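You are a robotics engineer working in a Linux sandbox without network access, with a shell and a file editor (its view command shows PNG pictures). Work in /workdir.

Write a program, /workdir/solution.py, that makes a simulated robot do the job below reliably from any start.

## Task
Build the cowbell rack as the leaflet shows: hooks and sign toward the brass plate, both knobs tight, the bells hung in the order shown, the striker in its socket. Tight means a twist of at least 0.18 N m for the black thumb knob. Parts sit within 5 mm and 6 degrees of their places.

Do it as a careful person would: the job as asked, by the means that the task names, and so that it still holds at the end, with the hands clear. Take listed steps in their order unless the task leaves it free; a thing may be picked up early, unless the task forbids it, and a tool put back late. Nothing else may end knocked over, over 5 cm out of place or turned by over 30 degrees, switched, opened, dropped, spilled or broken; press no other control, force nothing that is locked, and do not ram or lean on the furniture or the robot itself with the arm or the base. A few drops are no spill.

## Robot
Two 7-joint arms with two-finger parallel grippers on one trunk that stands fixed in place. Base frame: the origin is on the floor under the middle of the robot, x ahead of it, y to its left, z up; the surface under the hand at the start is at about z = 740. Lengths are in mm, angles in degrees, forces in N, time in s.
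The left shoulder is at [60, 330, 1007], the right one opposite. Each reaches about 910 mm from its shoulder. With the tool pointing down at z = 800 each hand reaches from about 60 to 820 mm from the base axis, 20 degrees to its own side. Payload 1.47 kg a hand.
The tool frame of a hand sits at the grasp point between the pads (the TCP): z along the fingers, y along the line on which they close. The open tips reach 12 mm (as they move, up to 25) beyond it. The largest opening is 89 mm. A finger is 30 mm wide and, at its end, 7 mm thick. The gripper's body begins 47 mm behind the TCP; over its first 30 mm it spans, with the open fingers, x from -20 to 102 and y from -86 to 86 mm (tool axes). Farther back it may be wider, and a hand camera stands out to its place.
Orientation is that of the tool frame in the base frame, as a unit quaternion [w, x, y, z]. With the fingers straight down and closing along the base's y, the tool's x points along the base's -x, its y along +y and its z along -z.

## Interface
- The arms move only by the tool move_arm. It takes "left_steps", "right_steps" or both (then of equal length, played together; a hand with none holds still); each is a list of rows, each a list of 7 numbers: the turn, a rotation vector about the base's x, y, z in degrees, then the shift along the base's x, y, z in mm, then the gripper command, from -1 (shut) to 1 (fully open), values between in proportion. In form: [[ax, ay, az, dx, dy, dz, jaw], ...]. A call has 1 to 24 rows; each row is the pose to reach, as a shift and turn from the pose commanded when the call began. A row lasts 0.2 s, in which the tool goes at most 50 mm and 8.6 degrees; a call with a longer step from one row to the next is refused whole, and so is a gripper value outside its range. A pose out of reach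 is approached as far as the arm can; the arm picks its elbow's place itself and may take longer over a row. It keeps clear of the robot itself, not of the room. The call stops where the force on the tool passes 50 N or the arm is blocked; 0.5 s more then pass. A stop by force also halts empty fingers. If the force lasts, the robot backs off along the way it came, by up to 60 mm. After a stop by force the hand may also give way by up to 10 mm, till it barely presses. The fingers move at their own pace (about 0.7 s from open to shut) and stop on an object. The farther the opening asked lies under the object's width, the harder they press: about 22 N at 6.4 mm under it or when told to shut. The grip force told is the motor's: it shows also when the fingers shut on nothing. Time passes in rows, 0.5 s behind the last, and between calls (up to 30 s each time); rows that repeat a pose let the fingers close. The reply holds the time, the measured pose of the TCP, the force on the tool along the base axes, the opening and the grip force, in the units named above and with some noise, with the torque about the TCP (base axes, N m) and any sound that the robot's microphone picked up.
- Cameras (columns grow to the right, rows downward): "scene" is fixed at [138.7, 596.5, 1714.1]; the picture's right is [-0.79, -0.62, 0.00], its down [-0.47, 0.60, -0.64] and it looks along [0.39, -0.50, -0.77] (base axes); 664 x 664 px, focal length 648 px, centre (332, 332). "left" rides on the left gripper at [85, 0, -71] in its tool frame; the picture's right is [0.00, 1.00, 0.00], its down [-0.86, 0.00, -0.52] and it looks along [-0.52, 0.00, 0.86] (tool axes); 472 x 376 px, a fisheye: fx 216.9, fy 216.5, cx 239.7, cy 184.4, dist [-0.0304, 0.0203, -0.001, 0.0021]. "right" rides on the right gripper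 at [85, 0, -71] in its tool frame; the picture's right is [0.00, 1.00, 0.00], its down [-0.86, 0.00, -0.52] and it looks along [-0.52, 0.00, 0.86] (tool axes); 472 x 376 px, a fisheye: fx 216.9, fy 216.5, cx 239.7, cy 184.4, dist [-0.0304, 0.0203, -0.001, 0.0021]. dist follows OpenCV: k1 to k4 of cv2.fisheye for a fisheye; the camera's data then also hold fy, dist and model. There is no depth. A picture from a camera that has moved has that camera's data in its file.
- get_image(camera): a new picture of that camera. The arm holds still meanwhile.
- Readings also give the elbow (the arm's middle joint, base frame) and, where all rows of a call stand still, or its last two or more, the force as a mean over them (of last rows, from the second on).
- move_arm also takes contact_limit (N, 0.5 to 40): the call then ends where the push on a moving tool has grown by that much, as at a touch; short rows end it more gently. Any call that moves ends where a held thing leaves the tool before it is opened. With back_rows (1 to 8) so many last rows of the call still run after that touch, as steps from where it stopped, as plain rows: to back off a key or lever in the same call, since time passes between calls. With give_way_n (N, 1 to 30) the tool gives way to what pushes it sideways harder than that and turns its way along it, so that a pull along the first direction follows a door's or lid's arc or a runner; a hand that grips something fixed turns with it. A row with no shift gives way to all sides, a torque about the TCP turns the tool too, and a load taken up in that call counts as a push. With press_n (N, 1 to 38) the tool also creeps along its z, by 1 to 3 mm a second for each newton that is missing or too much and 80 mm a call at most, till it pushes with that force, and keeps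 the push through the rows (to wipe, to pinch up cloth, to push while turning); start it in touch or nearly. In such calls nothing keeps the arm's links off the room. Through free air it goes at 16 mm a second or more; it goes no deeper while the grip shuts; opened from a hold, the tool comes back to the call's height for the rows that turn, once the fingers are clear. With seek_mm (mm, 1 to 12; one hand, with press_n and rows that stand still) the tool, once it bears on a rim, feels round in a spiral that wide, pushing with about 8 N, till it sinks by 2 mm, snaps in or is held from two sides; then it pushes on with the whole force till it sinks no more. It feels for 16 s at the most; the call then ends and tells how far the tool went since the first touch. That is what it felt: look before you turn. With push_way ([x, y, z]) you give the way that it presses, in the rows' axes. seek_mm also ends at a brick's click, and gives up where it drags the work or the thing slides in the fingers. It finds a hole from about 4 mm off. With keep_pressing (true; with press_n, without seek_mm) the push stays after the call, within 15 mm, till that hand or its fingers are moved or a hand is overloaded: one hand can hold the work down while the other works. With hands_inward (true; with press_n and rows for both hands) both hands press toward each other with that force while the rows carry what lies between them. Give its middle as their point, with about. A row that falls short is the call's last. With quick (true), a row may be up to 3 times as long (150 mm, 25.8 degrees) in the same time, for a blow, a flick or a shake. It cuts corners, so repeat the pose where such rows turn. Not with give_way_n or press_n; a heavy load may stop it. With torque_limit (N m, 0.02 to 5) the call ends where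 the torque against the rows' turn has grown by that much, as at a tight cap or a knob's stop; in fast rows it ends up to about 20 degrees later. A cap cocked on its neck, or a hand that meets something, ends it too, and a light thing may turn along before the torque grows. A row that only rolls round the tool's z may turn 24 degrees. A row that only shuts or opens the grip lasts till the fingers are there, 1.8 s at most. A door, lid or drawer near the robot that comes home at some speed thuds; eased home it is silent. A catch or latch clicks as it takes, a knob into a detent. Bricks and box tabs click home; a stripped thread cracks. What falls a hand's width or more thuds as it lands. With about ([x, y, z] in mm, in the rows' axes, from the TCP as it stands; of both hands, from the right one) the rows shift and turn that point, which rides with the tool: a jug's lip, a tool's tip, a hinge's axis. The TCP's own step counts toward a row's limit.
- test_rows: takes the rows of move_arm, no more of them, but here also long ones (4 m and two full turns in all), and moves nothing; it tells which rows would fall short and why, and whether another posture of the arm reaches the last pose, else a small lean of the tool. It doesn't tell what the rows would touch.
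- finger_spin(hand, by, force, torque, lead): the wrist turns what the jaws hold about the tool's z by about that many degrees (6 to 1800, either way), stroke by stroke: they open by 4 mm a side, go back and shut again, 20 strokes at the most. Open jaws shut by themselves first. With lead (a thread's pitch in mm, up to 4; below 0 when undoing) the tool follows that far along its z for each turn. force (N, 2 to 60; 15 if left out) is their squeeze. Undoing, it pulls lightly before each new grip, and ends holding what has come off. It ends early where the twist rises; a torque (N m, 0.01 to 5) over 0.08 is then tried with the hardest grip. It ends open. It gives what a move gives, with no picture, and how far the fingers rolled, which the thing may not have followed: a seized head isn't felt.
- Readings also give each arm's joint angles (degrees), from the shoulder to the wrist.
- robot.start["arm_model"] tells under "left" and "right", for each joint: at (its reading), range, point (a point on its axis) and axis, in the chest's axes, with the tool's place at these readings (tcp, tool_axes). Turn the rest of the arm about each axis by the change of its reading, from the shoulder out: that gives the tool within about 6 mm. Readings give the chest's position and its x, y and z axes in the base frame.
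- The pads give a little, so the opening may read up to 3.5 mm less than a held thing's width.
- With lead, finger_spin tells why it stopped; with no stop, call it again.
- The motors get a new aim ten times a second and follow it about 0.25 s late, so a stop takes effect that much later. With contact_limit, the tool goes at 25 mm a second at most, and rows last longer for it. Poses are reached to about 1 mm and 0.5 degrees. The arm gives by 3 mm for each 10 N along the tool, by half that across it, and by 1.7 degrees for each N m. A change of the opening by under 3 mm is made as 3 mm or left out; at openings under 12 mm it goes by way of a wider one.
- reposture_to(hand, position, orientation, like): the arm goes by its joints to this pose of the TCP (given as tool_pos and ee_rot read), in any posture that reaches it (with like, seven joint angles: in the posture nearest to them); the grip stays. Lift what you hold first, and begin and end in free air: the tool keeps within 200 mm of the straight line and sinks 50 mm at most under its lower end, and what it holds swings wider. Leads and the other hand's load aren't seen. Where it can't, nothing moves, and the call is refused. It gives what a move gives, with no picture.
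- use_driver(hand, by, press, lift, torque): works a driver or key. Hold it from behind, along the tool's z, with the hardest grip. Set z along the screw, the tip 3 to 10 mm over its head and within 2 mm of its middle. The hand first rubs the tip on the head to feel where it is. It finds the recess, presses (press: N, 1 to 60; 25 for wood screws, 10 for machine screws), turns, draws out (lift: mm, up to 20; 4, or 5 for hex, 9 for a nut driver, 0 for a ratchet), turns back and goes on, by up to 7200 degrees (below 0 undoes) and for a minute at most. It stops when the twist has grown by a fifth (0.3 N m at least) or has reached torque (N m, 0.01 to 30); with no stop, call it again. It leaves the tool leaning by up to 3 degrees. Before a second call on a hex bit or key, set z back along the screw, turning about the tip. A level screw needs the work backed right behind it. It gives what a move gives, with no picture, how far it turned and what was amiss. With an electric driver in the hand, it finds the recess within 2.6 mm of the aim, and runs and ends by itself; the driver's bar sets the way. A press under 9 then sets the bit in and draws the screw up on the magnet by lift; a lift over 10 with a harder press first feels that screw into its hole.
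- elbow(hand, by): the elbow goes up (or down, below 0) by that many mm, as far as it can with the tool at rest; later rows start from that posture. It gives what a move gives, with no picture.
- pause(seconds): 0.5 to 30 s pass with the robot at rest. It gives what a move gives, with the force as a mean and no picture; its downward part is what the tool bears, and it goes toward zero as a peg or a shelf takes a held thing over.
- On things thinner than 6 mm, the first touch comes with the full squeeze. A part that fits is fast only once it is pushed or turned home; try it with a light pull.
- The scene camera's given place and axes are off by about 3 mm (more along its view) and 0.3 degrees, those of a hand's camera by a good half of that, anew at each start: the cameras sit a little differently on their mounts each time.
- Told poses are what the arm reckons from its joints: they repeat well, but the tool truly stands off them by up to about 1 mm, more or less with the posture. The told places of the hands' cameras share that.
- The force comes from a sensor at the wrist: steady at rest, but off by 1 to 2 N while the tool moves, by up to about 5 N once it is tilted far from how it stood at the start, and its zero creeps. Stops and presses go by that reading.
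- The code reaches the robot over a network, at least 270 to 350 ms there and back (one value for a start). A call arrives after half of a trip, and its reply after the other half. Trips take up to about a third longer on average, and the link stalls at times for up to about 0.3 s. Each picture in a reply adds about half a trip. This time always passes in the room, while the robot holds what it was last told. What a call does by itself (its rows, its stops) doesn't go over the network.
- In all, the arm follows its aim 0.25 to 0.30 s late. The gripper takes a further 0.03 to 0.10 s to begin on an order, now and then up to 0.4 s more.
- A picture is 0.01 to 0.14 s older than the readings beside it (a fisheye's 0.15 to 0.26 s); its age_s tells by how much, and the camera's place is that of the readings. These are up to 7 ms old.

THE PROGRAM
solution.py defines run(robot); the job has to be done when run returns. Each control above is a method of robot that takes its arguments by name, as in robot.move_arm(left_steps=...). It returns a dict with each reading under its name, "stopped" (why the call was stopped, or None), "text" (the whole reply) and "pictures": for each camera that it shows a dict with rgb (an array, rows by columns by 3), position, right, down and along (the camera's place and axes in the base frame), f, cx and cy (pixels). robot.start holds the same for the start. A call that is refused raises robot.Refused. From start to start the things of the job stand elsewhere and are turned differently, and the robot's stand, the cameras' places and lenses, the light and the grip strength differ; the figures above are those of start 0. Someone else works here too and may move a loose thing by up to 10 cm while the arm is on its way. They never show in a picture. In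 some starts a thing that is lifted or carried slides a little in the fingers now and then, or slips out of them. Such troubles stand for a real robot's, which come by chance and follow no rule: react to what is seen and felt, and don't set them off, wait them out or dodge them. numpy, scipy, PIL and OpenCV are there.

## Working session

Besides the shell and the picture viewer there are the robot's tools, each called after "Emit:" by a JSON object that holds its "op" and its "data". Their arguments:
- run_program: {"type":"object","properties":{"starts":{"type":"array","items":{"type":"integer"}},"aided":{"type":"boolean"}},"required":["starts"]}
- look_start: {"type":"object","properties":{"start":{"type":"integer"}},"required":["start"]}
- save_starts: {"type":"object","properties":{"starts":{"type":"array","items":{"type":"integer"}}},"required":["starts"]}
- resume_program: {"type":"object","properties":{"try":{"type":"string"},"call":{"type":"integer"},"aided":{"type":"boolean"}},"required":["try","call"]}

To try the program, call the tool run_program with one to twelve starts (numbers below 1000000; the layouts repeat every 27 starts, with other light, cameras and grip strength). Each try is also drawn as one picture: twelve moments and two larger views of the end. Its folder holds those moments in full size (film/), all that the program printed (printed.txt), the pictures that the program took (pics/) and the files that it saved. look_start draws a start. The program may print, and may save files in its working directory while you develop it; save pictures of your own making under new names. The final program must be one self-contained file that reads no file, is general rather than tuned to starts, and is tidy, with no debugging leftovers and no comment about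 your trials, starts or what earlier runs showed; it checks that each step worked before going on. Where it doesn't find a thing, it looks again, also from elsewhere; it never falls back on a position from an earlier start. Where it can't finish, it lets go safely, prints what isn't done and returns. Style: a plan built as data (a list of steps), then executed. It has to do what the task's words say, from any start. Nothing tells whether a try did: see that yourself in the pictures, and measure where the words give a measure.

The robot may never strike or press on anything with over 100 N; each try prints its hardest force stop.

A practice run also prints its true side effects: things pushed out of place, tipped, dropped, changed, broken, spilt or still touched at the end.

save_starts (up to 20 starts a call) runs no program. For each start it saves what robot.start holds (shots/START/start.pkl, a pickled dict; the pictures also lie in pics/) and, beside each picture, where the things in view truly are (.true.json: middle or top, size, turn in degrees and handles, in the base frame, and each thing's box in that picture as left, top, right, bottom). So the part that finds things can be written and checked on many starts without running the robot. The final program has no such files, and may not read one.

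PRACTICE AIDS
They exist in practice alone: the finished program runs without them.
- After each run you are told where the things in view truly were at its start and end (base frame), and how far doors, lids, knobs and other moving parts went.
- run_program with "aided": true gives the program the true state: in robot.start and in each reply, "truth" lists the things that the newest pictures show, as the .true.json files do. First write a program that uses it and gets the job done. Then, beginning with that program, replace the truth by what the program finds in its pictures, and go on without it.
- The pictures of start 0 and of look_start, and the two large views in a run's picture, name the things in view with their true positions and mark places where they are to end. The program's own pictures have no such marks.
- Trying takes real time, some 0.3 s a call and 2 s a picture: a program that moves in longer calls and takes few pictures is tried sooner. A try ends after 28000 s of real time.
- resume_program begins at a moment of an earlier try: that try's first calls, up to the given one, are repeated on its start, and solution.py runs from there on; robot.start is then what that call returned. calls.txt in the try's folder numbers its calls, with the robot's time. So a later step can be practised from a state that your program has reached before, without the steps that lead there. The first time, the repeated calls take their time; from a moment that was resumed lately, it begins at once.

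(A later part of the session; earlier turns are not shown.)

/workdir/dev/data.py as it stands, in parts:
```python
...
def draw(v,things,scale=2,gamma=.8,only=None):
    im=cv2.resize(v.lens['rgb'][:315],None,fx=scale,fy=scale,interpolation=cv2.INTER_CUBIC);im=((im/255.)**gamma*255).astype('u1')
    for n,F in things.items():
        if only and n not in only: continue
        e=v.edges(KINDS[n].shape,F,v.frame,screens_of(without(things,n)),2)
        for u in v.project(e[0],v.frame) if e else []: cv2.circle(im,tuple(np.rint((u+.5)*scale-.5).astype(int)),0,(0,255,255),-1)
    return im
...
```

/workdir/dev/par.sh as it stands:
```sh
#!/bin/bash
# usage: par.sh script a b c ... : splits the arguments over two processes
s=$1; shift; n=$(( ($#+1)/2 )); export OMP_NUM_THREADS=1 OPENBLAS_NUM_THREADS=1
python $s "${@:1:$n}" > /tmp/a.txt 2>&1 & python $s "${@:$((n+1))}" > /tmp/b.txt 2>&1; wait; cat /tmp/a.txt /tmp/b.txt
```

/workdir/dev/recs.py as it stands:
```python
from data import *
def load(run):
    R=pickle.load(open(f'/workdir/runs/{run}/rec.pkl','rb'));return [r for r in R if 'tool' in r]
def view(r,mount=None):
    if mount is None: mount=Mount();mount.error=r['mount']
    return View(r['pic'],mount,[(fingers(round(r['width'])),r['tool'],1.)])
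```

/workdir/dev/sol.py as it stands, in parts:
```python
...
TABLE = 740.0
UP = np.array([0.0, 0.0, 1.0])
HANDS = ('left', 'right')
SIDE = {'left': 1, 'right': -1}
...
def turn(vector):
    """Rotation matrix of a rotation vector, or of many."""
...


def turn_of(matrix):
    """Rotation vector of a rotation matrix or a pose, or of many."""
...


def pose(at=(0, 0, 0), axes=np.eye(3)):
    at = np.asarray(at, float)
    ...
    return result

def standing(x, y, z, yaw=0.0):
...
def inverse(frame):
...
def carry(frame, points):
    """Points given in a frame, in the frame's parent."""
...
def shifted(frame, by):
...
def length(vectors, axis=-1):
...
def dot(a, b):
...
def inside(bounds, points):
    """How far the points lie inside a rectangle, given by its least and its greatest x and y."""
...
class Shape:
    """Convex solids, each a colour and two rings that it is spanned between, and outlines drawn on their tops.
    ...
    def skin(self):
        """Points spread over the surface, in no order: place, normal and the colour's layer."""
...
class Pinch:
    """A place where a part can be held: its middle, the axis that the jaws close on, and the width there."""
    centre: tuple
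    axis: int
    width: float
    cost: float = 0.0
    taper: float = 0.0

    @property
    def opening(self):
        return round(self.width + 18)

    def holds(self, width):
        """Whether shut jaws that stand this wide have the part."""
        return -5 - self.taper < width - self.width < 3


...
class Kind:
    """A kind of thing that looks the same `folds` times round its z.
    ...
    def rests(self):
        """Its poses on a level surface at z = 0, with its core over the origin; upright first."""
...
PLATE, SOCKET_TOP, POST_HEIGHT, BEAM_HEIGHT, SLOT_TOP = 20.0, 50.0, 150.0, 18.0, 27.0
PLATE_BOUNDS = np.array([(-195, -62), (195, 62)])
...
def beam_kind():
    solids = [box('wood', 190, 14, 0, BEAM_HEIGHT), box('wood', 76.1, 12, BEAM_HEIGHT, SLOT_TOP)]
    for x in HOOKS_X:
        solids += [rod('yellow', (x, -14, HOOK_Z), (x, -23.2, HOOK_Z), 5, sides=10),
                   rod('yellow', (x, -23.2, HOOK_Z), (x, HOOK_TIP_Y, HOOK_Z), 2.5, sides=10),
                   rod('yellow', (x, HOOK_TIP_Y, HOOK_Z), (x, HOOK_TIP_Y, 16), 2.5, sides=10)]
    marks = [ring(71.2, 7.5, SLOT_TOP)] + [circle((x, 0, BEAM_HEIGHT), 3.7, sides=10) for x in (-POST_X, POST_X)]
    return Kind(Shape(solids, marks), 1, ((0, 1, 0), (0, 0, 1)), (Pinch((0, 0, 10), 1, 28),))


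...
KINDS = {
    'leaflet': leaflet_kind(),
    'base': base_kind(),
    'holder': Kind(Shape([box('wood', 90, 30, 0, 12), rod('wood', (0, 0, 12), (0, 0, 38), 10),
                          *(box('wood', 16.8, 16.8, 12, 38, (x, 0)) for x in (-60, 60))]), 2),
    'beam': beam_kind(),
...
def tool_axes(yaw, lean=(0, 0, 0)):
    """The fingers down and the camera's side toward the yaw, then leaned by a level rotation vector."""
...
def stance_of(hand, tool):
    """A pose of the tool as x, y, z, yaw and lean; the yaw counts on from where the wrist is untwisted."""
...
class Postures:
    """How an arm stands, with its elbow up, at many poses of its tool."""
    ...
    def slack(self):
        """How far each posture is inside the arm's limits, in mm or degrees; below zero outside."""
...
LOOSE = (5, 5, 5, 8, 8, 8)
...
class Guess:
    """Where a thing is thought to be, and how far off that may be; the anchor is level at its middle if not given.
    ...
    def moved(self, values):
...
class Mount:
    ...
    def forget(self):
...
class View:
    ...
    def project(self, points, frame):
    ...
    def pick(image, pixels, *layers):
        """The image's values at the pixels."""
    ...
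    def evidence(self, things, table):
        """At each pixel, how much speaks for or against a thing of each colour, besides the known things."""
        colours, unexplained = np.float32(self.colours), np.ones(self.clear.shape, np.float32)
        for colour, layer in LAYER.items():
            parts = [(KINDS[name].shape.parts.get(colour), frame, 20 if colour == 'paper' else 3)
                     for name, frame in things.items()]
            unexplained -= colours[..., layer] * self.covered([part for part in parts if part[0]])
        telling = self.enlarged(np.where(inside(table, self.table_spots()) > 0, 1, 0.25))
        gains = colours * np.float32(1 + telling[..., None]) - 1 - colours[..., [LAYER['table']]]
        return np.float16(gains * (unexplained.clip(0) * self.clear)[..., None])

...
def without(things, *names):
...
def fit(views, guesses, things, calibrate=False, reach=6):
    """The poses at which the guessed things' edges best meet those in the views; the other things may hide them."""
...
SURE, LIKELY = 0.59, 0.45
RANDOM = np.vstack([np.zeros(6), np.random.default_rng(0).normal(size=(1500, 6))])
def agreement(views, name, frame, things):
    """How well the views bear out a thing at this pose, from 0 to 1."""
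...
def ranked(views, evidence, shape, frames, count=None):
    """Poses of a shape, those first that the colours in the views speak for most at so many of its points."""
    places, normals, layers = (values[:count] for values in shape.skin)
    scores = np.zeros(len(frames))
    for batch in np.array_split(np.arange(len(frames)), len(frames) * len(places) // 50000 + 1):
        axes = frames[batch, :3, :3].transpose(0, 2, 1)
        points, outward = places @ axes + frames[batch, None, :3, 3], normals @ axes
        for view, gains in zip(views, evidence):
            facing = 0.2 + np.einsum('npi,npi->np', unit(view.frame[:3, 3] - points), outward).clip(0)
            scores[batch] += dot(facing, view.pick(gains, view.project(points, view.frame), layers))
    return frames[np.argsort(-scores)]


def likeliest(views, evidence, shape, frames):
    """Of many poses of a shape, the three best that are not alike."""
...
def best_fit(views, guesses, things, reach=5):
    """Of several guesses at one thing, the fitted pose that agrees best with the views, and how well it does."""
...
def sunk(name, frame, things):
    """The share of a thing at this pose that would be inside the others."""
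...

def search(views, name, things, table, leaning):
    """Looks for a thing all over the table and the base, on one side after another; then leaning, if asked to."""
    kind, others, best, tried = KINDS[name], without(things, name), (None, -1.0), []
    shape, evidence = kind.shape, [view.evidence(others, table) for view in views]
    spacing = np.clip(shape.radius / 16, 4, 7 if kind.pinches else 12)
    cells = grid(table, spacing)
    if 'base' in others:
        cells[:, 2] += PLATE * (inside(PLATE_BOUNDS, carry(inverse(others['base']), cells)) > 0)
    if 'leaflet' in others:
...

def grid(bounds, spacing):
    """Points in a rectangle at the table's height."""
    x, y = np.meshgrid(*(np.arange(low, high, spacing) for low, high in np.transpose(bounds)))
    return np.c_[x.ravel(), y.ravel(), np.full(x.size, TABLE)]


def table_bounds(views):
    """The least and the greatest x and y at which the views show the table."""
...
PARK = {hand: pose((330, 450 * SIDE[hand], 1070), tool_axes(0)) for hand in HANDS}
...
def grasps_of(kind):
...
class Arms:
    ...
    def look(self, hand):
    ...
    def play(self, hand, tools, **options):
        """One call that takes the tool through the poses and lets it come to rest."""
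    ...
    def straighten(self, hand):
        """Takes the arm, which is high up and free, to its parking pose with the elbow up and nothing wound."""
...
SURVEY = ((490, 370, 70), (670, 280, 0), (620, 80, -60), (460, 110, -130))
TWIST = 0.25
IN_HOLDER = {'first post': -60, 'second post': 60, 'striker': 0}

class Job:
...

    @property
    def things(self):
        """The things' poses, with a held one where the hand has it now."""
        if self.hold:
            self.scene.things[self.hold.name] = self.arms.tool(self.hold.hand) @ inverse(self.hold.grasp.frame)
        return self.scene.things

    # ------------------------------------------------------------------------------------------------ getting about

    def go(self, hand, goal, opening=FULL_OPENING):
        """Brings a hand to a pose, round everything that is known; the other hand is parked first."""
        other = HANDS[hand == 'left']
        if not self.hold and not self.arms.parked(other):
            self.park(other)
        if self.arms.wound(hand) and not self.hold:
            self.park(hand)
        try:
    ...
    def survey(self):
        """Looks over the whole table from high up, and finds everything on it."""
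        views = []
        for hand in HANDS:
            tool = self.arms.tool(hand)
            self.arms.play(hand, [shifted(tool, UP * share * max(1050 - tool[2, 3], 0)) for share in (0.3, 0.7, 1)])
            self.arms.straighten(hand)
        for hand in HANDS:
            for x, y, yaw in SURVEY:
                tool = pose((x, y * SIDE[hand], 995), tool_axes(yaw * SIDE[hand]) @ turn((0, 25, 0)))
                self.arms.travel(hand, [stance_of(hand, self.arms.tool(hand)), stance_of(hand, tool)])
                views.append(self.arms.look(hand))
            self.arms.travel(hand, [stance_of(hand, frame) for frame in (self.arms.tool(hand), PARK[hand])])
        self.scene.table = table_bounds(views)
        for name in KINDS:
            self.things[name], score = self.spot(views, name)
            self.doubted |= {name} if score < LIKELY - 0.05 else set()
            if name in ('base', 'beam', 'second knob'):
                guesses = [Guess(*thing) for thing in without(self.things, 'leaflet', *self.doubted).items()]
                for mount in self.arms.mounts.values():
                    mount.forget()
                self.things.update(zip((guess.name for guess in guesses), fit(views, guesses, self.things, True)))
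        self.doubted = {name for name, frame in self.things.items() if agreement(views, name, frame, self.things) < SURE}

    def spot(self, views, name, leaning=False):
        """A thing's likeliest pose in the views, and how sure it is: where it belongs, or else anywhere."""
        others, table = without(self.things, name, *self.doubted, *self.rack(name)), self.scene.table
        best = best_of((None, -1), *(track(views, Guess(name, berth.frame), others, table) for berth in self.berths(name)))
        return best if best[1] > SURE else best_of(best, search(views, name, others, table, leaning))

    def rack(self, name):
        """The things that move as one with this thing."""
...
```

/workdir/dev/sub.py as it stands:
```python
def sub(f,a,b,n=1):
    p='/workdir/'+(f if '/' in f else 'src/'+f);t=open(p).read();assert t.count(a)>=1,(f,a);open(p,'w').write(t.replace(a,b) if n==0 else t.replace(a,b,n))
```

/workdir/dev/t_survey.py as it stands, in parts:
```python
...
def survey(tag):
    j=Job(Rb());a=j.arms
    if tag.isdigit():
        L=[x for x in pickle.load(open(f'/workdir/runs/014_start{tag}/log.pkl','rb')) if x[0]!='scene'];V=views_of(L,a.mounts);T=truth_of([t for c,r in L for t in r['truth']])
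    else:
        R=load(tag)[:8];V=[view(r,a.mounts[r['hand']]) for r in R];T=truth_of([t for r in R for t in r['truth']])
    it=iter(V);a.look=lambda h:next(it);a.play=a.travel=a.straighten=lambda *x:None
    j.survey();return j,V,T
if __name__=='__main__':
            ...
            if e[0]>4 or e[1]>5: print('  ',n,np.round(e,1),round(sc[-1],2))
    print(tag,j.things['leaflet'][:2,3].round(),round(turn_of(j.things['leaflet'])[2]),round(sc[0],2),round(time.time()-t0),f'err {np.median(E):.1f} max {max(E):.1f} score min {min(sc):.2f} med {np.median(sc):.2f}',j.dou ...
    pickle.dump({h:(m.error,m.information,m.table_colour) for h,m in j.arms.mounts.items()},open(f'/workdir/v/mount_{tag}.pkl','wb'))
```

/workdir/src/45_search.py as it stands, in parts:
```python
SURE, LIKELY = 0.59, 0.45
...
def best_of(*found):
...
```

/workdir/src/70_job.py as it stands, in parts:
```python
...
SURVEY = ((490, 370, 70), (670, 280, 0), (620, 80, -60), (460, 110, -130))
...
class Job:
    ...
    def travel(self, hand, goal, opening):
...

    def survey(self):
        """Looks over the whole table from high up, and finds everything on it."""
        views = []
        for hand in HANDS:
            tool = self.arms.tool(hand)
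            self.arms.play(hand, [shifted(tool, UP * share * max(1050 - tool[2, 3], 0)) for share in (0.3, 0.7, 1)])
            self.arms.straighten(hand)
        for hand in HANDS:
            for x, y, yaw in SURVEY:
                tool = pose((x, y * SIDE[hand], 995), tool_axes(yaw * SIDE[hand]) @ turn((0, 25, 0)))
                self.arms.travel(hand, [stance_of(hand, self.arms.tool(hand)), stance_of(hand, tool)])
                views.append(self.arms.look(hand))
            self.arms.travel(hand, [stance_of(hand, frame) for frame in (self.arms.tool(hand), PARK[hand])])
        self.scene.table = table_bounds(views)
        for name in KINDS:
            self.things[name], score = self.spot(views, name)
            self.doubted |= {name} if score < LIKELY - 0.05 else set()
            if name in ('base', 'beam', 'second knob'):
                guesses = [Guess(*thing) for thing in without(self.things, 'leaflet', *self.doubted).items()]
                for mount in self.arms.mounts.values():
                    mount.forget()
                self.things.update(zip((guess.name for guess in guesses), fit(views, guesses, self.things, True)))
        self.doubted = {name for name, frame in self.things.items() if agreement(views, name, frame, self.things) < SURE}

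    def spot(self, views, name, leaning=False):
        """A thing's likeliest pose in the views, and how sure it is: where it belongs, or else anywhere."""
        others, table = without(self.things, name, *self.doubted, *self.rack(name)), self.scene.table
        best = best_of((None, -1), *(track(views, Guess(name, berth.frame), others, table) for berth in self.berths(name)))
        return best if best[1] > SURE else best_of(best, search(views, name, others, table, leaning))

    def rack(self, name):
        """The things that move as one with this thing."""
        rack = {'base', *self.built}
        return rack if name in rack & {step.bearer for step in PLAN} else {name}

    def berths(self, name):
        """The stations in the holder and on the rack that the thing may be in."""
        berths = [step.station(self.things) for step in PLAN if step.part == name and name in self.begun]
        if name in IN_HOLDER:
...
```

View /workdir/v/m.png

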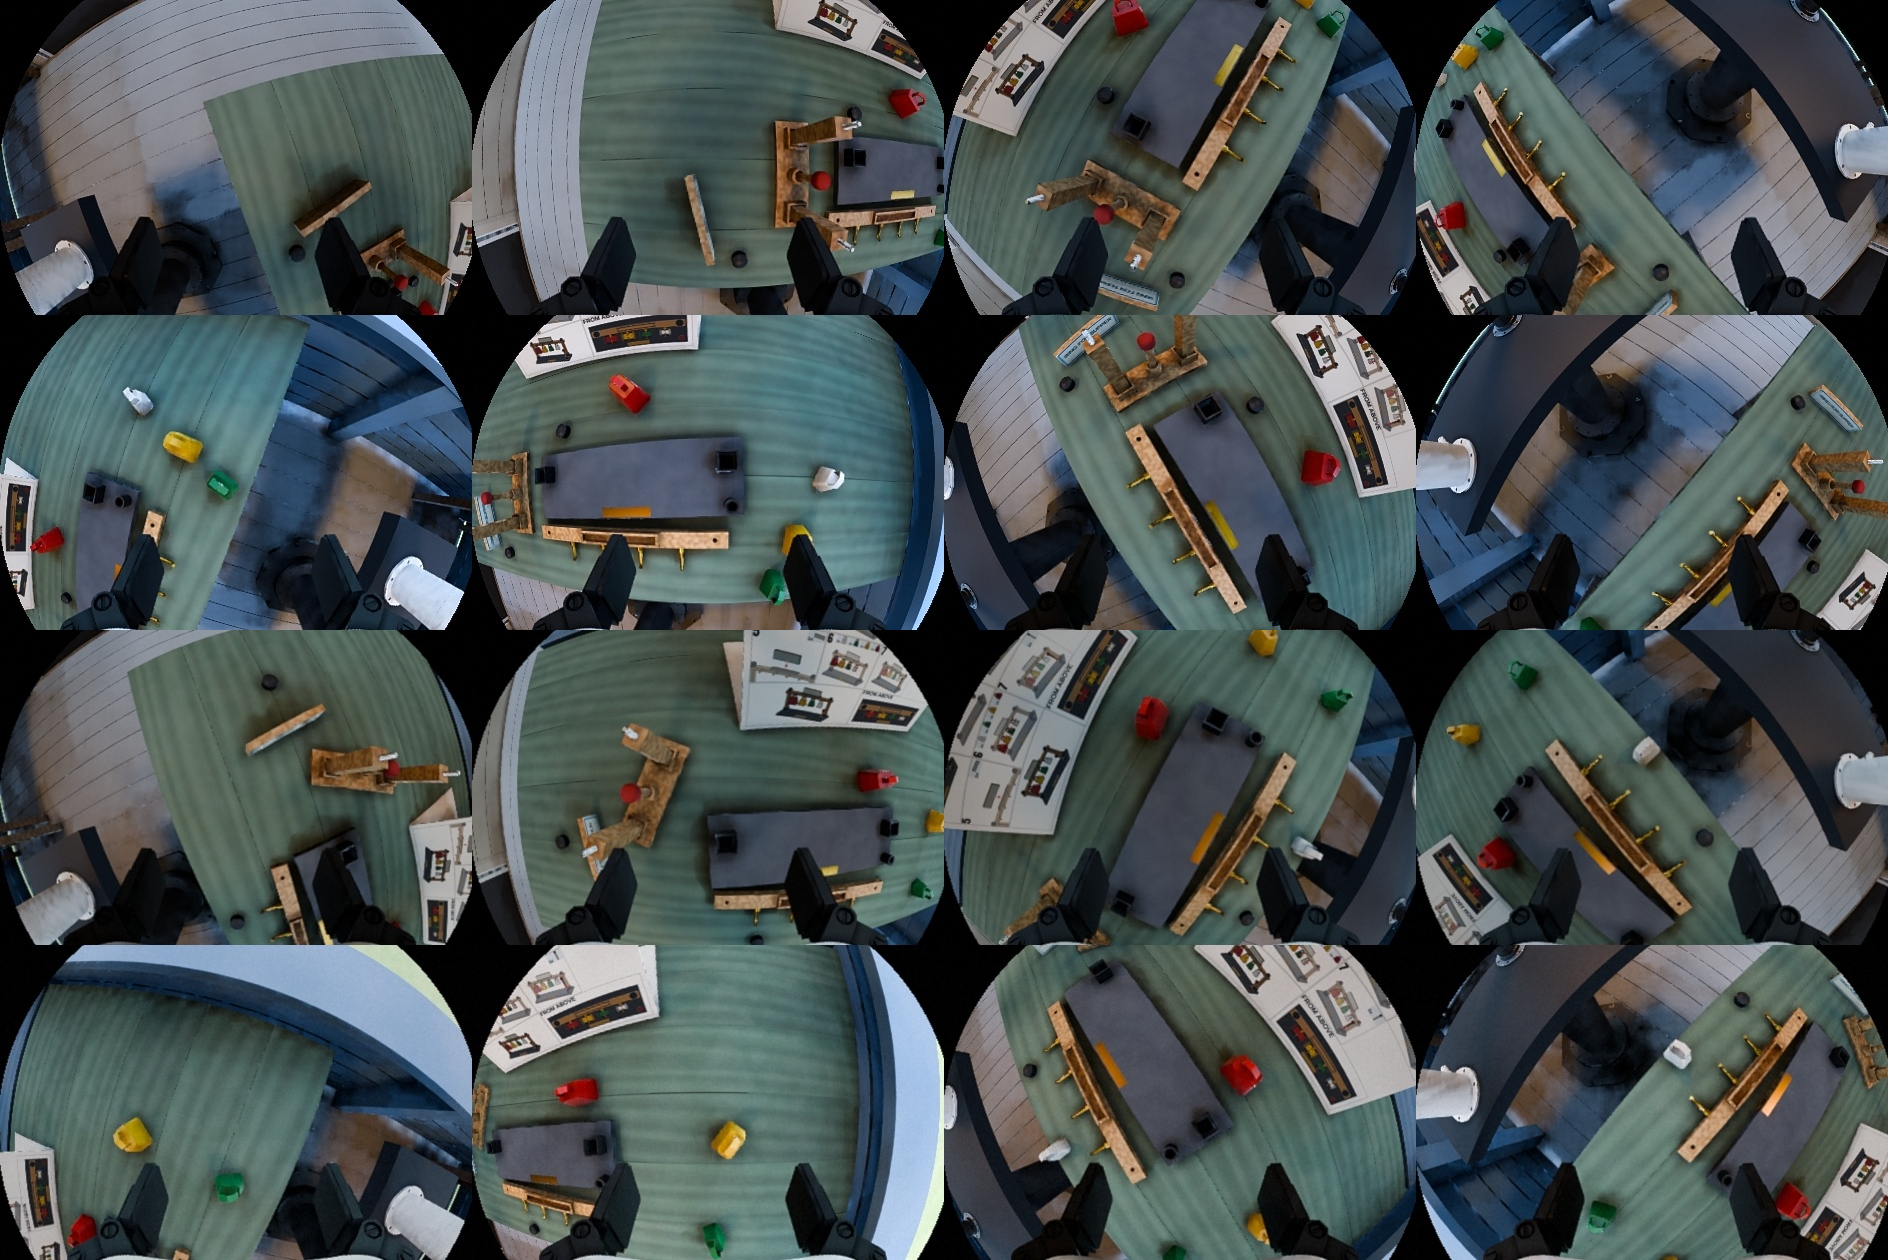

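```bash
cd /workdir; for n in 15 16; do grep -E "knob|leaflet" runs/019_start$n/log.txt | sed -E 's/ +/ /g' | cut -c1-130 | head -9; done; python - <<'E'
import sys;sys.path.insert(0,'dev')
from recs import *
rows=[]
for n,p in ((15,(765,287,751)),(16,(785,257,751))):
    R=load(f'019_start{n}');T,tb,db=pickle.load(open(f'runs/019_start{n}/survey.pkl','rb'));V=[view(r) for r in R[:8]];ims=[]
    K=standing(p[0],p[1],740);print(agreement(V,'second knob',fit(V,[Guess('second knob',K)],without(T,'second knob'))[0],T))
    for v in V:
        u=v.project(np.array([p],float),v.frame)[0];
        im=cv2.getRectSubPix(v.lens['rgb'],(70,70),tuple(map(float,u)));e=v.evidence(without(T,'second knob'),tb)[...,LAYER['black']].astype('f4')
        ims.append(np.vstack([im,np.dstack([cv2.getRectSubPix(np.uint8((e*60+128).clip(0,255)),(70,70),tuple(map(float,u)))]*3)]))
    rows.append(np.hstack(ims))
cv2.imwrite('v/m.png',cv2.resize(np.vstack(rows),None,fx=2.2,fy=2.2)[...,::-1])
E
```

```text
[28 246s] search leaflet 8 0.79 [ 972.8 -102. 740. ] [ -0. -0. -88.2] 
[28 267s] search first knob 8 0.81 [467.5 192.9 740. ] [ 0. -0. -5.2] | truth d[-0.5 1.1 0. ] yaw -152.0 tilt 0
[28 271s] search second knob 8 0.49 [608.9 98.1 754. ] [ 123.9 7.1 -123.9] | truth d[-131. 97.2 -3. ] yaw -152.0 tilt 0
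[29 244s] search leaflet 8 0.78 [957.1 161.3 740. ] [ 0. 0. -83.9] 
[29 263s] search first knob 8 0.77 [785. 258.4 740. ] [-0. 0. -6.3] | truth d[ 0. -1.4 -0. ] yaw 110.0 tilt 0
[29 269s] search second knob 8 0.38 [541.6 155. 754. ] [-74.4 65.8 74.4] | truth d[244.8 91.1 -3. ] yaw 110.0 tilt 0
0.7255915913100653
0.730294105902604
```

View /workdir/v/m.png

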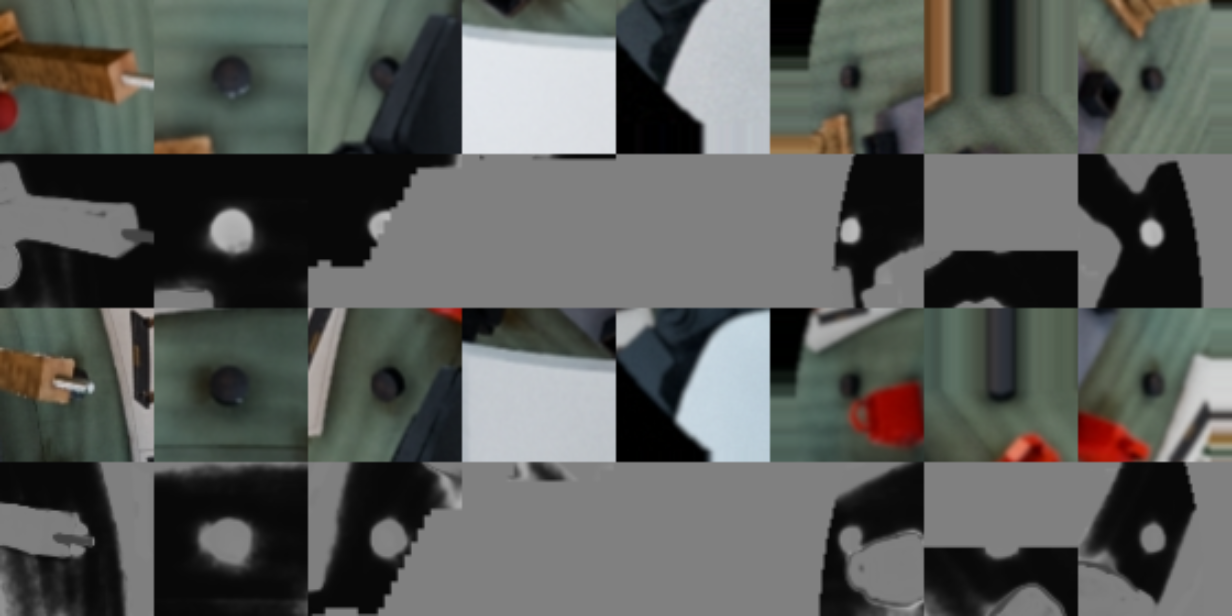

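```bash
cd /workdir; cp -r src /tmp/src_ctx6a; cat > /tmp/e.py <<'E'
import sys,re;sys.path.insert(0,'dev')
from sub import sub
sub('src/40_vision.py','''        """At each pixel, how much speaks for or against a thing of each colour, besides the known things."""''',
'''        """At each pixel, how much speaks for or against a thing of each colour, besides the known things.

        A last layer tells how much the pixel has a say.
        """''')
sub('src/40_vision.py','''        return np.float16(gains * (unexplained.clip(0) * self.clear)[..., None])''',
'''        return np.float16(np.dstack([gains, np.ones(self.clear.shape)]) * (unexplained.clip(0) * self.clear)[..., None])''')
sub('src/45_search.py','''    scores = np.zeros(len(frames))
''','''    scores, says = np.zeros(len(frames)), np.full(len(frames), 0.6 * len(places))
''')
sub('src/45_search.py','''            scores[batch] += dot(facing, view.pick(gains, view.project(points, view.frame), layers))
    return frames[np.argsort(-scores)]''','''            pixels = view.project(points, view.frame)
            scores[batch] += dot(facing, view.pick(gains, pixels, layers))
            says[batch] += dot(facing, view.pick(gains, pixels, -1))
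    return frames[np.argsort(-scores / says)]''')
s=open('src/45_search.py').read()
a=s.index('def search(');b=s.index('def grid(')
s=s[:a]+'''def resting_guesses(views, evidence, name, rest, cells, spacing):
    """The likeliest poses of a thing that rests on one side over one of the cells."""
    kind, shape = KINDS[name], KINDS[name].shape
    yaws = np.arange(0, 360 / kind.folds if rest is kind.rests[0] else 360, 115 * spacing / shape.radius)
    if name == 'leaflet':
        yaws = yaws[abs(yaws - 270) < 45]
    else:
        points = cells + carry(rest, shape.core)
        picked = [view.pick(gains, view.project(points, view.frame)) for view, gains in zip(views, evidence)]
        gains = sum(values[:, np.unique(shape.skin[2])].max(1) for values in picked) / (1 + sum(picked)[:, -1])
        cells = cells[np.argsort(-gains)[:np.clip(np.sum(gains > 0.1), 20, 900)]]
    frames = likeliest(views, evidence, shape, pose(cells[:, None], turn(np.outer(yaws, UP))).reshape(-1, 4, 4) @ rest)
    if name != 'leaflet':
        core = pose(carry(frames[0], shape.core))
        frames.append(core @ standing(0, 0, 0, 180) @ inverse(core) @ frames[0])
    guesses = [Guess(name, frame) for frame in frames]
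    for spread in (1, 0.5):
        nudges = RANDOM[:80] * spread * spacing * np.array([1, 1, 0, 0, 0, 60 / shape.radius])
        guesses = [Guess(name, ranked(views, evidence, shape, guess.moved(nudges))[0]) for guess in guesses]
    return guesses


def leaning_guesses(views, evidence, name, frame):
    """The likeliest poses of a thing that leans on something, somewhere near this pose."""
    shape = KINDS[name].shape
    for spread in (3, 2, 1, 0.5):
        near = Guess(name, frame).moved(RANDOM * LOOSE * spread)
        lowest = (near[:, 2] @ np.c_[shape.corners, np.ones(len(shape.corners))].T).min(1)
        frames = likeliest(views, evidence, shape, shifted(near, (TABLE - lowest).clip(0)[:, None] * UP))
        frame = frames[0]
    return [Guess(name, frame, LOOSE) for frame in frames]


def search(views, name, others, table, leaning):
    """Looks for a thing all over the table and the base, on one side after another, and then in other places;
    last, if asked to, it looks for it leaning."""
    kind, evidence, best, tried = KINDS[name], [view.evidence(others, table) for view in views], (None, -1.0), []
    spacing = np.clip(kind.shape.radius / 16, 4, 7 if kind.pinches else 12)
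    cells = grid(table, spacing)
    if 'base' in others:
        cells[:, 2] += PLATE * (inside(PLATE_BOUNDS, carry(inverse(others['base']), cells)) > 0)
    if 'leaflet' in others:
        cells = cells[inside(((-215, -100), (215, 300)), carry(inverse(others['leaflet']), cells)) < 0]
    for _ in range(3):
        for rest in kind.rests:
            guesses = resting_guesses(views, evidence, name, rest, cells, spacing)
            guesses = [guess for guess in guesses if sunk(name, guess.frame, others) < 0.2] or guesses[:1]
            frame, score = best_fit(views, guesses, others)
            score *= np.clip(1.5 - 5 * sunk(name, frame, others), 0.1, 1)
            best = (frame, score) if score > best[1] + 0.03 else best
            tried.append(frame)
            if score > SURE + 0.1:
                return best
        if best[1] > SURE + 0.04:
            return best
        for frame in tried:
            cells = cells[length((cells - carry(frame, kind.shape.core))[:, :2]) > 30 + kind.shape.radius / 3]
    for frame in tried[:len(kind.rests)] if leaning and kind.pinches else ():
        frame, score = best_fit(views, leaning_guesses(views, evidence, name, frame), others)
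        best = (frame, score) if score > best[1] + 0.06 and sunk(name, frame, others) < 0.1 else best
    return best


'''+s[b:]
open('src/45_search.py','w').write(s)
s=open('src/70_job.py').read()
a=s.index("        for name in KINDS:\n            self.things[name], score");b=s.index('    def spot(')
s=s[:a]+'''        for group in (LARGE, [name for name in KINDS if name not in LARGE]):
            self.doubted.update(group)
            for _ in range(2):
                for name in [name for name in group if name in self.doubted]:
                    self.things[name], score = self.spot(views, name)
                    self.doubted -= {name} if score > SURE else set()
                guesses = [Guess(*thing) for thing in without(self.things, 'leaflet', *self.doubted).items()]
                for mount in self.arms.mounts.values():
                    mount.forget()
                self.things.update(zip((guess.name for guess in guesses), fit(views, guesses, self.sure, True)))
        self.doubted = {name for name in KINDS if agreement(views, name, self.things[name], self.sure) < SURE}

'''+s[b:]
s=s.replace("TWIST = 0.25\n","LARGE = ('base', 'beam', 'leaflet', 'holder')\nTWIST = 0.25\n")
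s=s.replace('''    # ------------------------------------------------------------------------------------------------ getting about
''','''    @property
    def sure(self):
        """The poses of the things that are not in doubt."""
        return without(self.things, *self.doubted)

    # ------------------------------------------------------------------------------------------------ getting about
''')
s=s.replace("without(self.things, name, *self.doubted, *self.rack(name))","without(self.sure, *self.rack(name))")
open('src/70_job.py','w').write(s)
sub('src/20_shapes.py','''    """A place where a part can be held: its middle, the axis that the jaws close on, and the width there."""''',
'''    """A place where a part can be held: its middle, the axis that the jaws close on, and the width there.

    The jaws come in wider than that by `play`.
    """''')
sub('src/20_shapes.py','''    taper: float = 0.0
''','''    taper: float = 0.0
    play: float = 18.0
''')
sub('src/20_shapes.py','round(self.width + 18)','round(self.width + self.play)')
sub('src/20_shapes.py','''    return Kind(Shape(solids, marks), 1, ((0, 1, 0), (0, 0, 1)), (Pinch((0, 0, 10), 1, 28),))''',
'''    pinches = Pinch((0, 0, 10), 1, 28), Pinch((0, 0, 10), 1, 28, 30, play=6), Pinch((0, 0, 25), 1, 24, 90)
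    return Kind(Shape(solids, marks), 1, ((0, 1, 0), (0, 0, 1)), pinches)''')
E
python /tmp/e.py; python build.py; python - <<'E'
import sys;sys.path.insert(0,'/workdir/dev')
from sol import *
print([(p.centre,p.play,len([g for g in grasps_of(KINDS['beam']) if g.pinch is p])) for p in KINDS['beam'].pinches])
E
dev/par.sh dev/t_survey.py 019_start{15,16,19,23,12,13,17,18,20,21,22,25}
```

```text
1884 lines
[((0, 0, 10), 18.0, 174), ((0, 0, 10), 6, 174), ((0, 0, 25), 18.0, 8)]
019_start15 [ 973. -102.] -88 0.75 22 err 1.3 max 2.0 score min 0.70 med 0.77 
019_start16 [957. 161.] -84 0.74 27 err 1.1 max 1.9 score min 0.69 med 0.77 
019_start19 [1062.  -52.] -92 0.81 19 err 1.3 max 2.3 score min 0.71 med 0.81 
019_start23 [945.  34.] -82 0.77 19 err 0.9 max 1.5 score min 0.71 med 0.79 
019_start12 [937. -88.] -93 0.72 20 err 1.4 max 1.9 score min 0.66 med 0.76 
019_start13 [869. 183.] -101 0.75 19 err 1.3 max 1.5 score min 0.64 med 0.79 
019_start17 [946. -69.] -94 0.72 32 err 0.7 max 1.5 score min 0.61 med 0.71 
019_start18 [883.  47.] -90 0.68 19 err 0.8 max 1.5 score min 0.68 med 0.75 
019_start20 [960. -19.] -83 0.75 20 err 1.2 max 1.8 score min 0.70 med 0.77 
019_start21 [967.  68.] -86 0.77 19 err 0.7 max 2.1 score min 0.71 med 0.81 
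019_start22 [951.  40.] -82 0.77 20 err 2.0 max 2.5 score min 0.71 med 0.78 
019_start25 [1009.   -2.] -91 0.72 19 err 1.2 max 1.8 score min 0.67 med 0.73 
```

```bash
cd /workdir; cat > /tmp/e.py <<'E'
s=open('src/70_job.py').read()
a=s.index("    def survey(");b=s.index('    def spot(')
s=s[:a]+'''    def survey(self):
        """Finds everything on the table; if anything stays in doubt, it looks over the table once more."""
        for hand in HANDS:
            tool = self.arms.tool(hand)
            self.arms.play(hand, [shifted(tool, UP * share * max(1050 - tool[2, 3], 0)) for share in (0.3, 0.7, 1)])
            self.arms.straighten(hand)
        views = []
        for turned in (0, 30):
            views += self.overview(turned)
            self.identify(views)
            if not self.doubted:
                break

    def overview(self, turned):
        """Pictures of the whole table from high up."""
        views = []
        for hand in HANDS:
            for x, y, yaw in SURVEY:
                tool = pose((x, y * SIDE[hand], 995), tool_axes((yaw + turned) * SIDE[hand]) @ turn((0, 25, 0)))
                self.arms.travel(hand, [stance_of(hand, self.arms.tool(hand)), stance_of(hand, tool)])
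                views.append(self.arms.look(hand))
            self.arms.travel(hand, [stance_of(hand, frame) for frame in (self.arms.tool(hand), PARK[hand])])
        return views

    def identify(self, views):
        """Finds the things in the views, the large ones first, and by them how the cameras sit."""
        self.scene.table, self.doubted = table_bounds(views), set(KINDS)
        for group in (LARGE, LARGE, KINDS, KINDS):
            for name in [name for name in group if name in self.doubted]:
                self.things[name], score = self.spot(views, name)
                self.doubted -= {name} if score > SURE else set()
            guesses = [Guess(*thing) for thing in without(self.sure, 'leaflet').items()]
            for mount in self.arms.mounts.values():
                mount.forget()
            self.things.update(zip((guess.name for guess in guesses), fit(views, guesses, self.sure, True)))
        self.doubted = {name for name in KINDS if agreement(views, name, self.things[name], self.sure) < SURE}

'''+s[b:]
open('src/70_job.py','w').write(s)
E
python /tmp/e.py; python build.py; sed -i 's/j.survey();return/j.identify(V);return/' dev/t_survey.py; python - <<'E'
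import sys;sys.path.insert(0,'/workdir/dev')
from data import *
for t in (0,30):
  for hand in HANDS:
    P=Postures(hand,np.array([pose((x, y * SIDE[hand], 995), tool_axes((yaw + t) * SIDE[hand]) @ turn((0, 25, 0))) for x,y,yaw in SURVEY]));print(P.slack(),P.roll)
LF=pickle.load(open('v/leaf.pkl','rb'));LF[19]=(standing(1062,-52,740,-92),LF[19][1]);pickle.dump(LF,open('v/leaf.pkl','wb'))
E
dev/par.sh dev/t_survey.py {0..11} 016_start{0,2,3,6}; dev/par.sh dev/mock.py 5 1 19 16
```

```text
1895 lines
[36.   21.94 32.71 30.27] [  89.57    7.75  -53.3  -119.73]
[36.   21.94 32.71 30.27] [-89.57  -7.75  53.3  119.73]
[34.56 31.98 22.14 36.  ] [115.44  51.8   -9.81 -95.03]
[34.56 31.98 22.14 36.  ] [-115.44  -51.8     9.81   95.03]
0 [950. -14.] -85 0.78 19 err 0.9 max 1.6 score min 0.60 med 0.82 
1 [1064.  -62.] -95 0.72 18 err 1.1 max 1.7 score min 0.66 med 0.79 
2 [911.   7.] -88 0.74 29 err 0.8 max 2.7 score min 0.59 med 0.78 
3 [ 925. -140.] -85 0.78 19 err 1.0 max 1.4 score min 0.73 med 0.81 
4 [956.  -9.] -94 0.73 20 err 1.2 max 1.9 score min 0.68 med 0.79 
5 [932. -68.] -93 0.68 18 err 0.9 max 2.0 score min 0.68 med 0.79 
6 [861.   9.] -86 0.74 18 err 1.1 max 1.7 score min 0.68 med 0.79 
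   sign [484.5  98.8] 0.0
7 [921.  85.] -90 0.76 71 err 1.1 max 484.5 score min 0.00 med 0.78 {'leaflet', 'sign'}
8 [ 913. -122.] -88 0.75 18 err 1.1 max 1.6 score min 0.70 med 0.79 
9 [975. -14.] -91 0.72 19 err 1.2 max 1.8 score min 0.72 med 0.80 
10 [975. -65.] -86 0.72 21 err 0.6 max 1.2 score min 0.65 med 0.77 
11 [ 955. -160.] -98 0.74 21 err 1.6 max 2.3 score min 0.67 med 0.75 
016_start0 [946. -14.] -87 0.78 19 err 1.0 max 1.9 score min 0.73 med 0.82 
016_start2 [911.   7.] -88 0.73 29 err 1.0 max 2.8 score min 0.57 med 0.77 {'white bell'}
016_start3 [ 925. -140.] -85 0.77 18 err 1.1 max 1.5 score min 0.71 med 0.83 
016_start6 [861.   9.] -86 0.74 18 err 0.9 max 1.6 score min 0.69 med 0.79 
Not done: first knob, second knob, sign, red bell, yellow bell, green bell, white bell, striker - no hand can bring the first knob to its place
5 3 calls 122 sim 258 cpu 78 MB 279 {'TROUBLE': 16, 'FIND': 1, 'stroke': 1, 'MOCK': 2}
Not done: first post, second post, beam, first knob, second knob, sign, red bell, yellow bell, green bell, white bell, striker - no hand can get behind the base
1 0 calls 85 sim 161 cpu 34 MB 325 {'TROUBLE': 8, 'ASIDE': 3}
19 11 calls 416 sim 1107 cpu 78 MB 285 {'RELAY': 2, 'FIND': 2, 'stroke': 2, 'MOCK': 2, 'ASIDE': 3}
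16 11 calls 324 sim 913 cpu 61 MB 342 {'RELAY': 4, 'MOCK': 8}
```

```bash
cd /workdir; cat > dev/t_dbg.py <<'E'
from t_survey import *
import sol
f=sol.best_fit
def g(v,gs,o,reach=5):
    r=f(v,gs,o,reach)
    if gs[0].name==sys.argv[2]: print([(carry(x.frame,x.shape.core)[:2].round().tolist(),round(turn_of(x.frame)[2])) for x in gs],r[0][:3,3],round(r[1],2))
    return r
sol.best_fit=g
j,V,T=survey(sys.argv[1]);n=sys.argv[2];print(T[n][:3,3],turn_of(T[n]),agreement(V,n,fit(V,[Guess(n,T[n])],j.sure)[0],j.sure))
cv2.imwrite('/workdir/v/m.png',np.hstack([draw(v,{n:T[n]},1) for v in V[4:]+V[1:2]])[...,::-1])
E
cd dev; python t_dbg.py 7 sign | cut -c1-200 | (head -16; tail -1)
```

```text
[([1030.0, 139.0], -82), ([1045.0, 86.0], -69), ([1048.0, 84.0], -73), ([1043.0, 137.0], 100)] [1041.62  134.4   740.  ] 0.4
[([965.0, -38.0], -72), ([945.0, -48.0], -71), ([981.0, -21.0], -69), ([958.0, -33.0], 59)] [966.92 -14.33 810.  ] 0.35
[([963.0, -43.0], -73), ([948.0, -48.0], -69), ([976.0, -31.0], -72), ([955.0, -34.0], 62)] [960.   -63.86 810.  ] 0.35
[([945.0, -76.0], 98), ([947.0, -72.0], -44), ([944.0, -73.0], 92), ([946.0, -75.0], -45)] [960.27 -54.27 746.  ] 0.32
[([886.0, 2.0], -125), ([886.0, -4.0], -127), ([886.0, 12.0], -114), ([887.0, 7.0], 6)] [885.27 -29.07 746.  ] 0.23
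[([1048.0, 86.0], -73), ([1048.0, 84.0], -72), ([1048.0, 83.0], -75), ([1063.0, 73.0], 112)] [1054.16   88.72  740.  ] 0.4
[([1005.0, 1.0], -69), ([1011.0, -5.0], -71), ([969.0, 246.0], -66), ([1017.0, 9.0], 68)] [965.43 268.52 810.  ] 0.35
[([1017.0, 69.0], -68), ([973.0, 251.0], -63), ([991.0, 104.0], -59), ([1034.0, 76.0], 71)] [992.79  82.27 810.  ] 0.39
[([883.0, 129.0], -110), ([985.0, 155.0], 111), ([992.0, 149.0], -14), ([881.0, 127.0], 28)] [870.63 152.32 746.  ] 0.38
[([864.0, -58.0], 78), ([894.0, 48.0], -101), ([891.0, 52.0], -90), ([864.0, -59.0], -63)] [836.91 -62.56 746.  ] 0.29
[([1019.0, 188.0], -84), ([1022.0, 184.0], -89), ([1024.0, 191.0], -77), ([1037.0, 196.0], 108)] [1022.85  185.25  740.  ] 0.39
[([1001.0, 4.0], -72), ([1011.0, -5.0], -70), ([1000.0, 37.0], -70), ([1017.0, 9.0], 68)] [1006.45   60.64  810.  ] 0.38
[([1009.0, -1.0], -71), ([993.0, 42.0], -70), ([992.0, 45.0], -69), ([1014.0, 9.0], 68)] [991.69  19.22 810.  ] 0.35
[([917.0, 274.0], -1), ([940.0, 152.0], 20), ([940.0, 152.0], 20), ([912.0, 275.0], -127)] [899.32 298.91 746.  ] 0.48
[([1050.0, 201.0], 124), ([1054.0, 192.0], -15), ([1050.0, 198.0], 123), ([1053.0, 204.0], -3)] [1067.74  212.06  746.  ] 0.12
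[([1029.0, 134.0], -82), ([1048.0, 87.0], -70), ([1026.0, 142.0], -79), ([1043.0, 137.0], 100)] [1041.27  133.99  740.  ] 0.4
```

View /workdir/v/m.png

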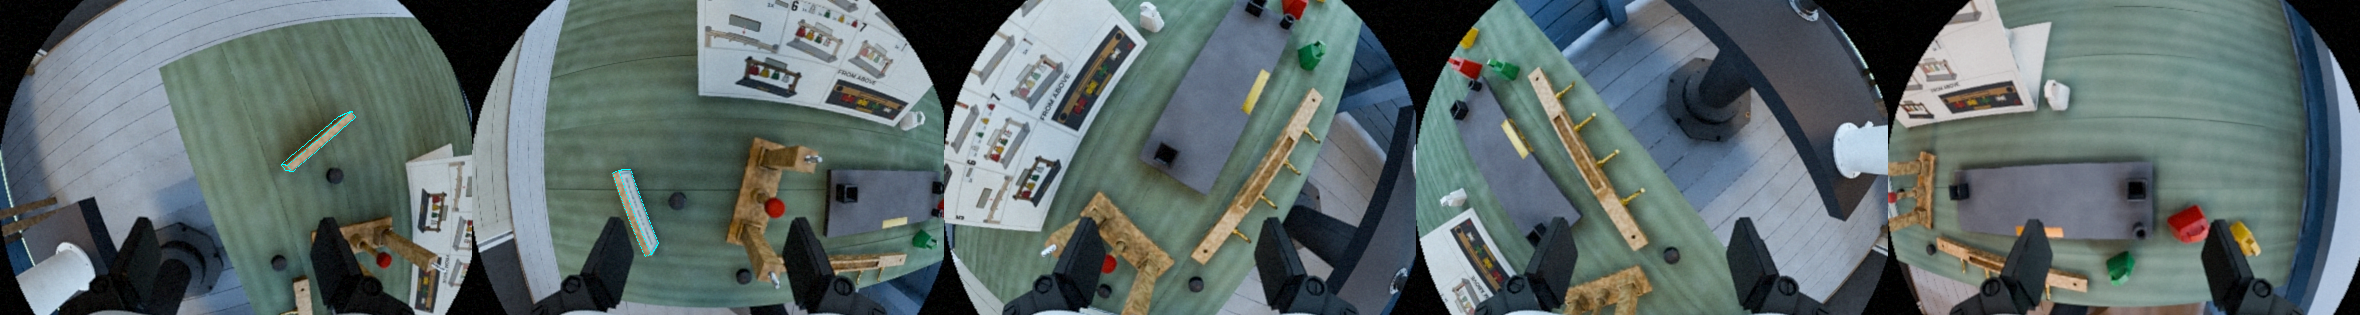

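```bash
cd /workdir/dev; python t_dbg.py 7 leaflet 2>&1 | cut -c1-200 | head -8; python - <<'E'
import pickle;print(pickle.load(open('/workdir/v/leaf.pkl','rb'))[7][0].round(2))
E
```

```text
[([909.0, 88.0], -90), ([918.0, 83.0], -97), ([911.0, 88.0], -90)] [920.98  85.12 740.  ] 0.57
[([979.0, 105.0], -131), ([978.0, 91.0], -125), ([980.0, 131.0], -130)] [999.8   78.12 740.  ] 0.38
[([943.0, 9.0], -51), ([954.0, -0.0], -55), ([927.0, 7.0], -62)] [946.76  10.96 740.  ] 0.38
[([912.0, 86.0], -90), ([918.0, 83.0], -97), ([911.0, 88.0], -90)] [921.1   84.96 740.  ] 0.57
[([979.0, 81.0], -126), ([977.0, 108.0], -115), ([978.0, 106.0], -133)] [995.43  97.64 740.  ] 0.41
[([934.0, 15.0], -53), ([929.0, 10.0], -62), ([941.0, 16.0], -69)] [955.87  15.48 740.  ] 0.41
[([912.0, 86.0], -90), ([922.0, 85.0], -94), ([918.0, 83.0], -97)] [930.33  82.34 740.  ] 0.59
[([968.0, 159.0], -130), ([978.0, 130.0], -133), ([953.0, 13.0], -65)] [968.26  15.68 740.  ] 0.39
[[-5.0000e-02  1.0000e+00 -0.0000e+00  9.1459e+02]
 [-1.0000e+00 -5.0000e-02 -0.0000e+00  8.4030e+01]
 [-0.0000e+00  0.0000e+00  1.0000e+00  7.3972e+02]
 [ 0.0000e+00  0.0000e+00  0.0000e+00  1.0000e+00]]
```

```bash
cd /workdir; cat > /tmp/e.py <<'E'
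import sys;sys.path.insert(0,'dev')
from sub import sub
sub('src/45_search.py','''            frame, score = best_fit(views, guesses, others)
            score *=''','''            frame, score = found = best_fit(views, guesses, others)
            frame, score = best_of(found, best_fit(views, [Guess(name, frame)], others))
            score *=''')
sub('src/70_job.py','''                self.doubted -= {name} if score > SURE else set()
''','''                self.doubted -= {name} if score > enough[name] else set()
''')
sub('src/70_job.py','''        for group in (LARGE, LARGE, KINDS, KINDS):''','''        enough = {name: LIKELY if name == 'leaflet' else SURE - 0.03 for name in KINDS}
        for group in (LARGE, LARGE, KINDS, KINDS):''')
sub('src/70_job.py','''self.things[name], self.sure) < SURE}''','''self.things[name], self.sure) < enough[name]}''')
E
python /tmp/e.py; python build.py; sed -i "s/round(sc\[0\],2)/round(sc[2],2)/" dev/t_survey.py; dev/par.sh dev/t_survey.py {0..11} 016_start{0,2,3,6} 019_start{15,16,19,23,12,13,17,18,20,21,22,25}
```

```text
1897 lines
0 [946. -14.] -87 0.75 21 err 0.9 max 1.6 score min 0.73 med 0.82 
1 [1064.  -62.] -95 0.66 20 err 1.1 max 1.7 score min 0.66 med 0.79 
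2 [911.   7.] -88 0.78 25 err 0.8 max 2.7 score min 0.59 med 0.78 
3 [ 925. -140.] -85 0.8 20 err 1.0 max 1.4 score min 0.73 med 0.81 
4 [956.  -9.] -94 0.74 24 err 1.2 max 1.9 score min 0.68 med 0.79 
5 [932. -68.] -93 0.79 21 err 0.9 max 2.0 score min 0.68 med 0.79 
6 [861.  10.] -86 0.77 20 err 1.1 max 1.7 score min 0.68 med 0.79 
7 [915.  85.] -93 0.79 20 err 1.0 max 1.7 score min 0.68 med 0.80 
8 [ 913. -122.] -88 0.79 19 err 1.1 max 1.6 score min 0.70 med 0.79 
9 [975. -14.] -91 0.72 20 err 1.2 max 1.8 score min 0.72 med 0.80 
10 [975. -65.] -86 0.78 22 err 0.6 max 1.2 score min 0.65 med 0.77 
11 [ 955. -160.] -98 0.71 23 err 1.6 max 2.3 score min 0.67 med 0.75 
016_start0 [946. -14.] -87 0.75 21 err 1.0 max 1.9 score min 0.73 med 0.82 
016_start2 [911.   7.] -88 0.77 25 err 1.0 max 2.9 score min 0.57 med 0.77 
016_start3 [ 925. -140.] -85 0.81 21 err 1.1 max 1.5 score min 0.71 med 0.83 
016_start6 [861.  10.] -86 0.77 21 err 0.9 max 1.6 score min 0.69 med 0.79 
019_start15 [ 973. -102.] -88 0.77 25 err 1.3 max 2.0 score min 0.71 med 0.77 
019_start16 [957. 161.] -84 0.76 25 err 1.1 max 1.9 score min 0.69 med 0.77 
019_start19 [1062.  -52.] -92 0.71 22 err 1.3 max 2.3 score min 0.71 med 0.81 
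019_start23 [945.  34.] -82 0.75 21 err 0.9 max 1.5 score min 0.71 med 0.79 
019_start12 [937. -88.] -93 0.77 20 err 1.4 max 1.9 score min 0.66 med 0.76 
019_start13 [869. 183.] -101 0.8 19 err 1.3 max 1.5 score min 0.63 med 0.79 
019_start17 [946. -69.] -94 0.76 33 err 0.7 max 1.5 score min 0.61 med 0.71 
019_start18 [883.  47.] -90 0.77 20 err 0.8 max 1.5 score min 0.68 med 0.75 
019_start20 [960. -19.] -83 0.73 21 err 1.2 max 1.8 score min 0.70 med 0.77 
019_start21 [967.  68.] -86 0.74 21 err 0.7 max 2.1 score min 0.71 med 0.81 
019_start22 [951.  40.] -82 0.75 21 err 2.0 max 2.5 score min 0.71 med 0.78 
019_start25 [1008.   -2.] -91 0.7 21 err 1.2 max 1.8 score min 0.67 med 0.73 
```

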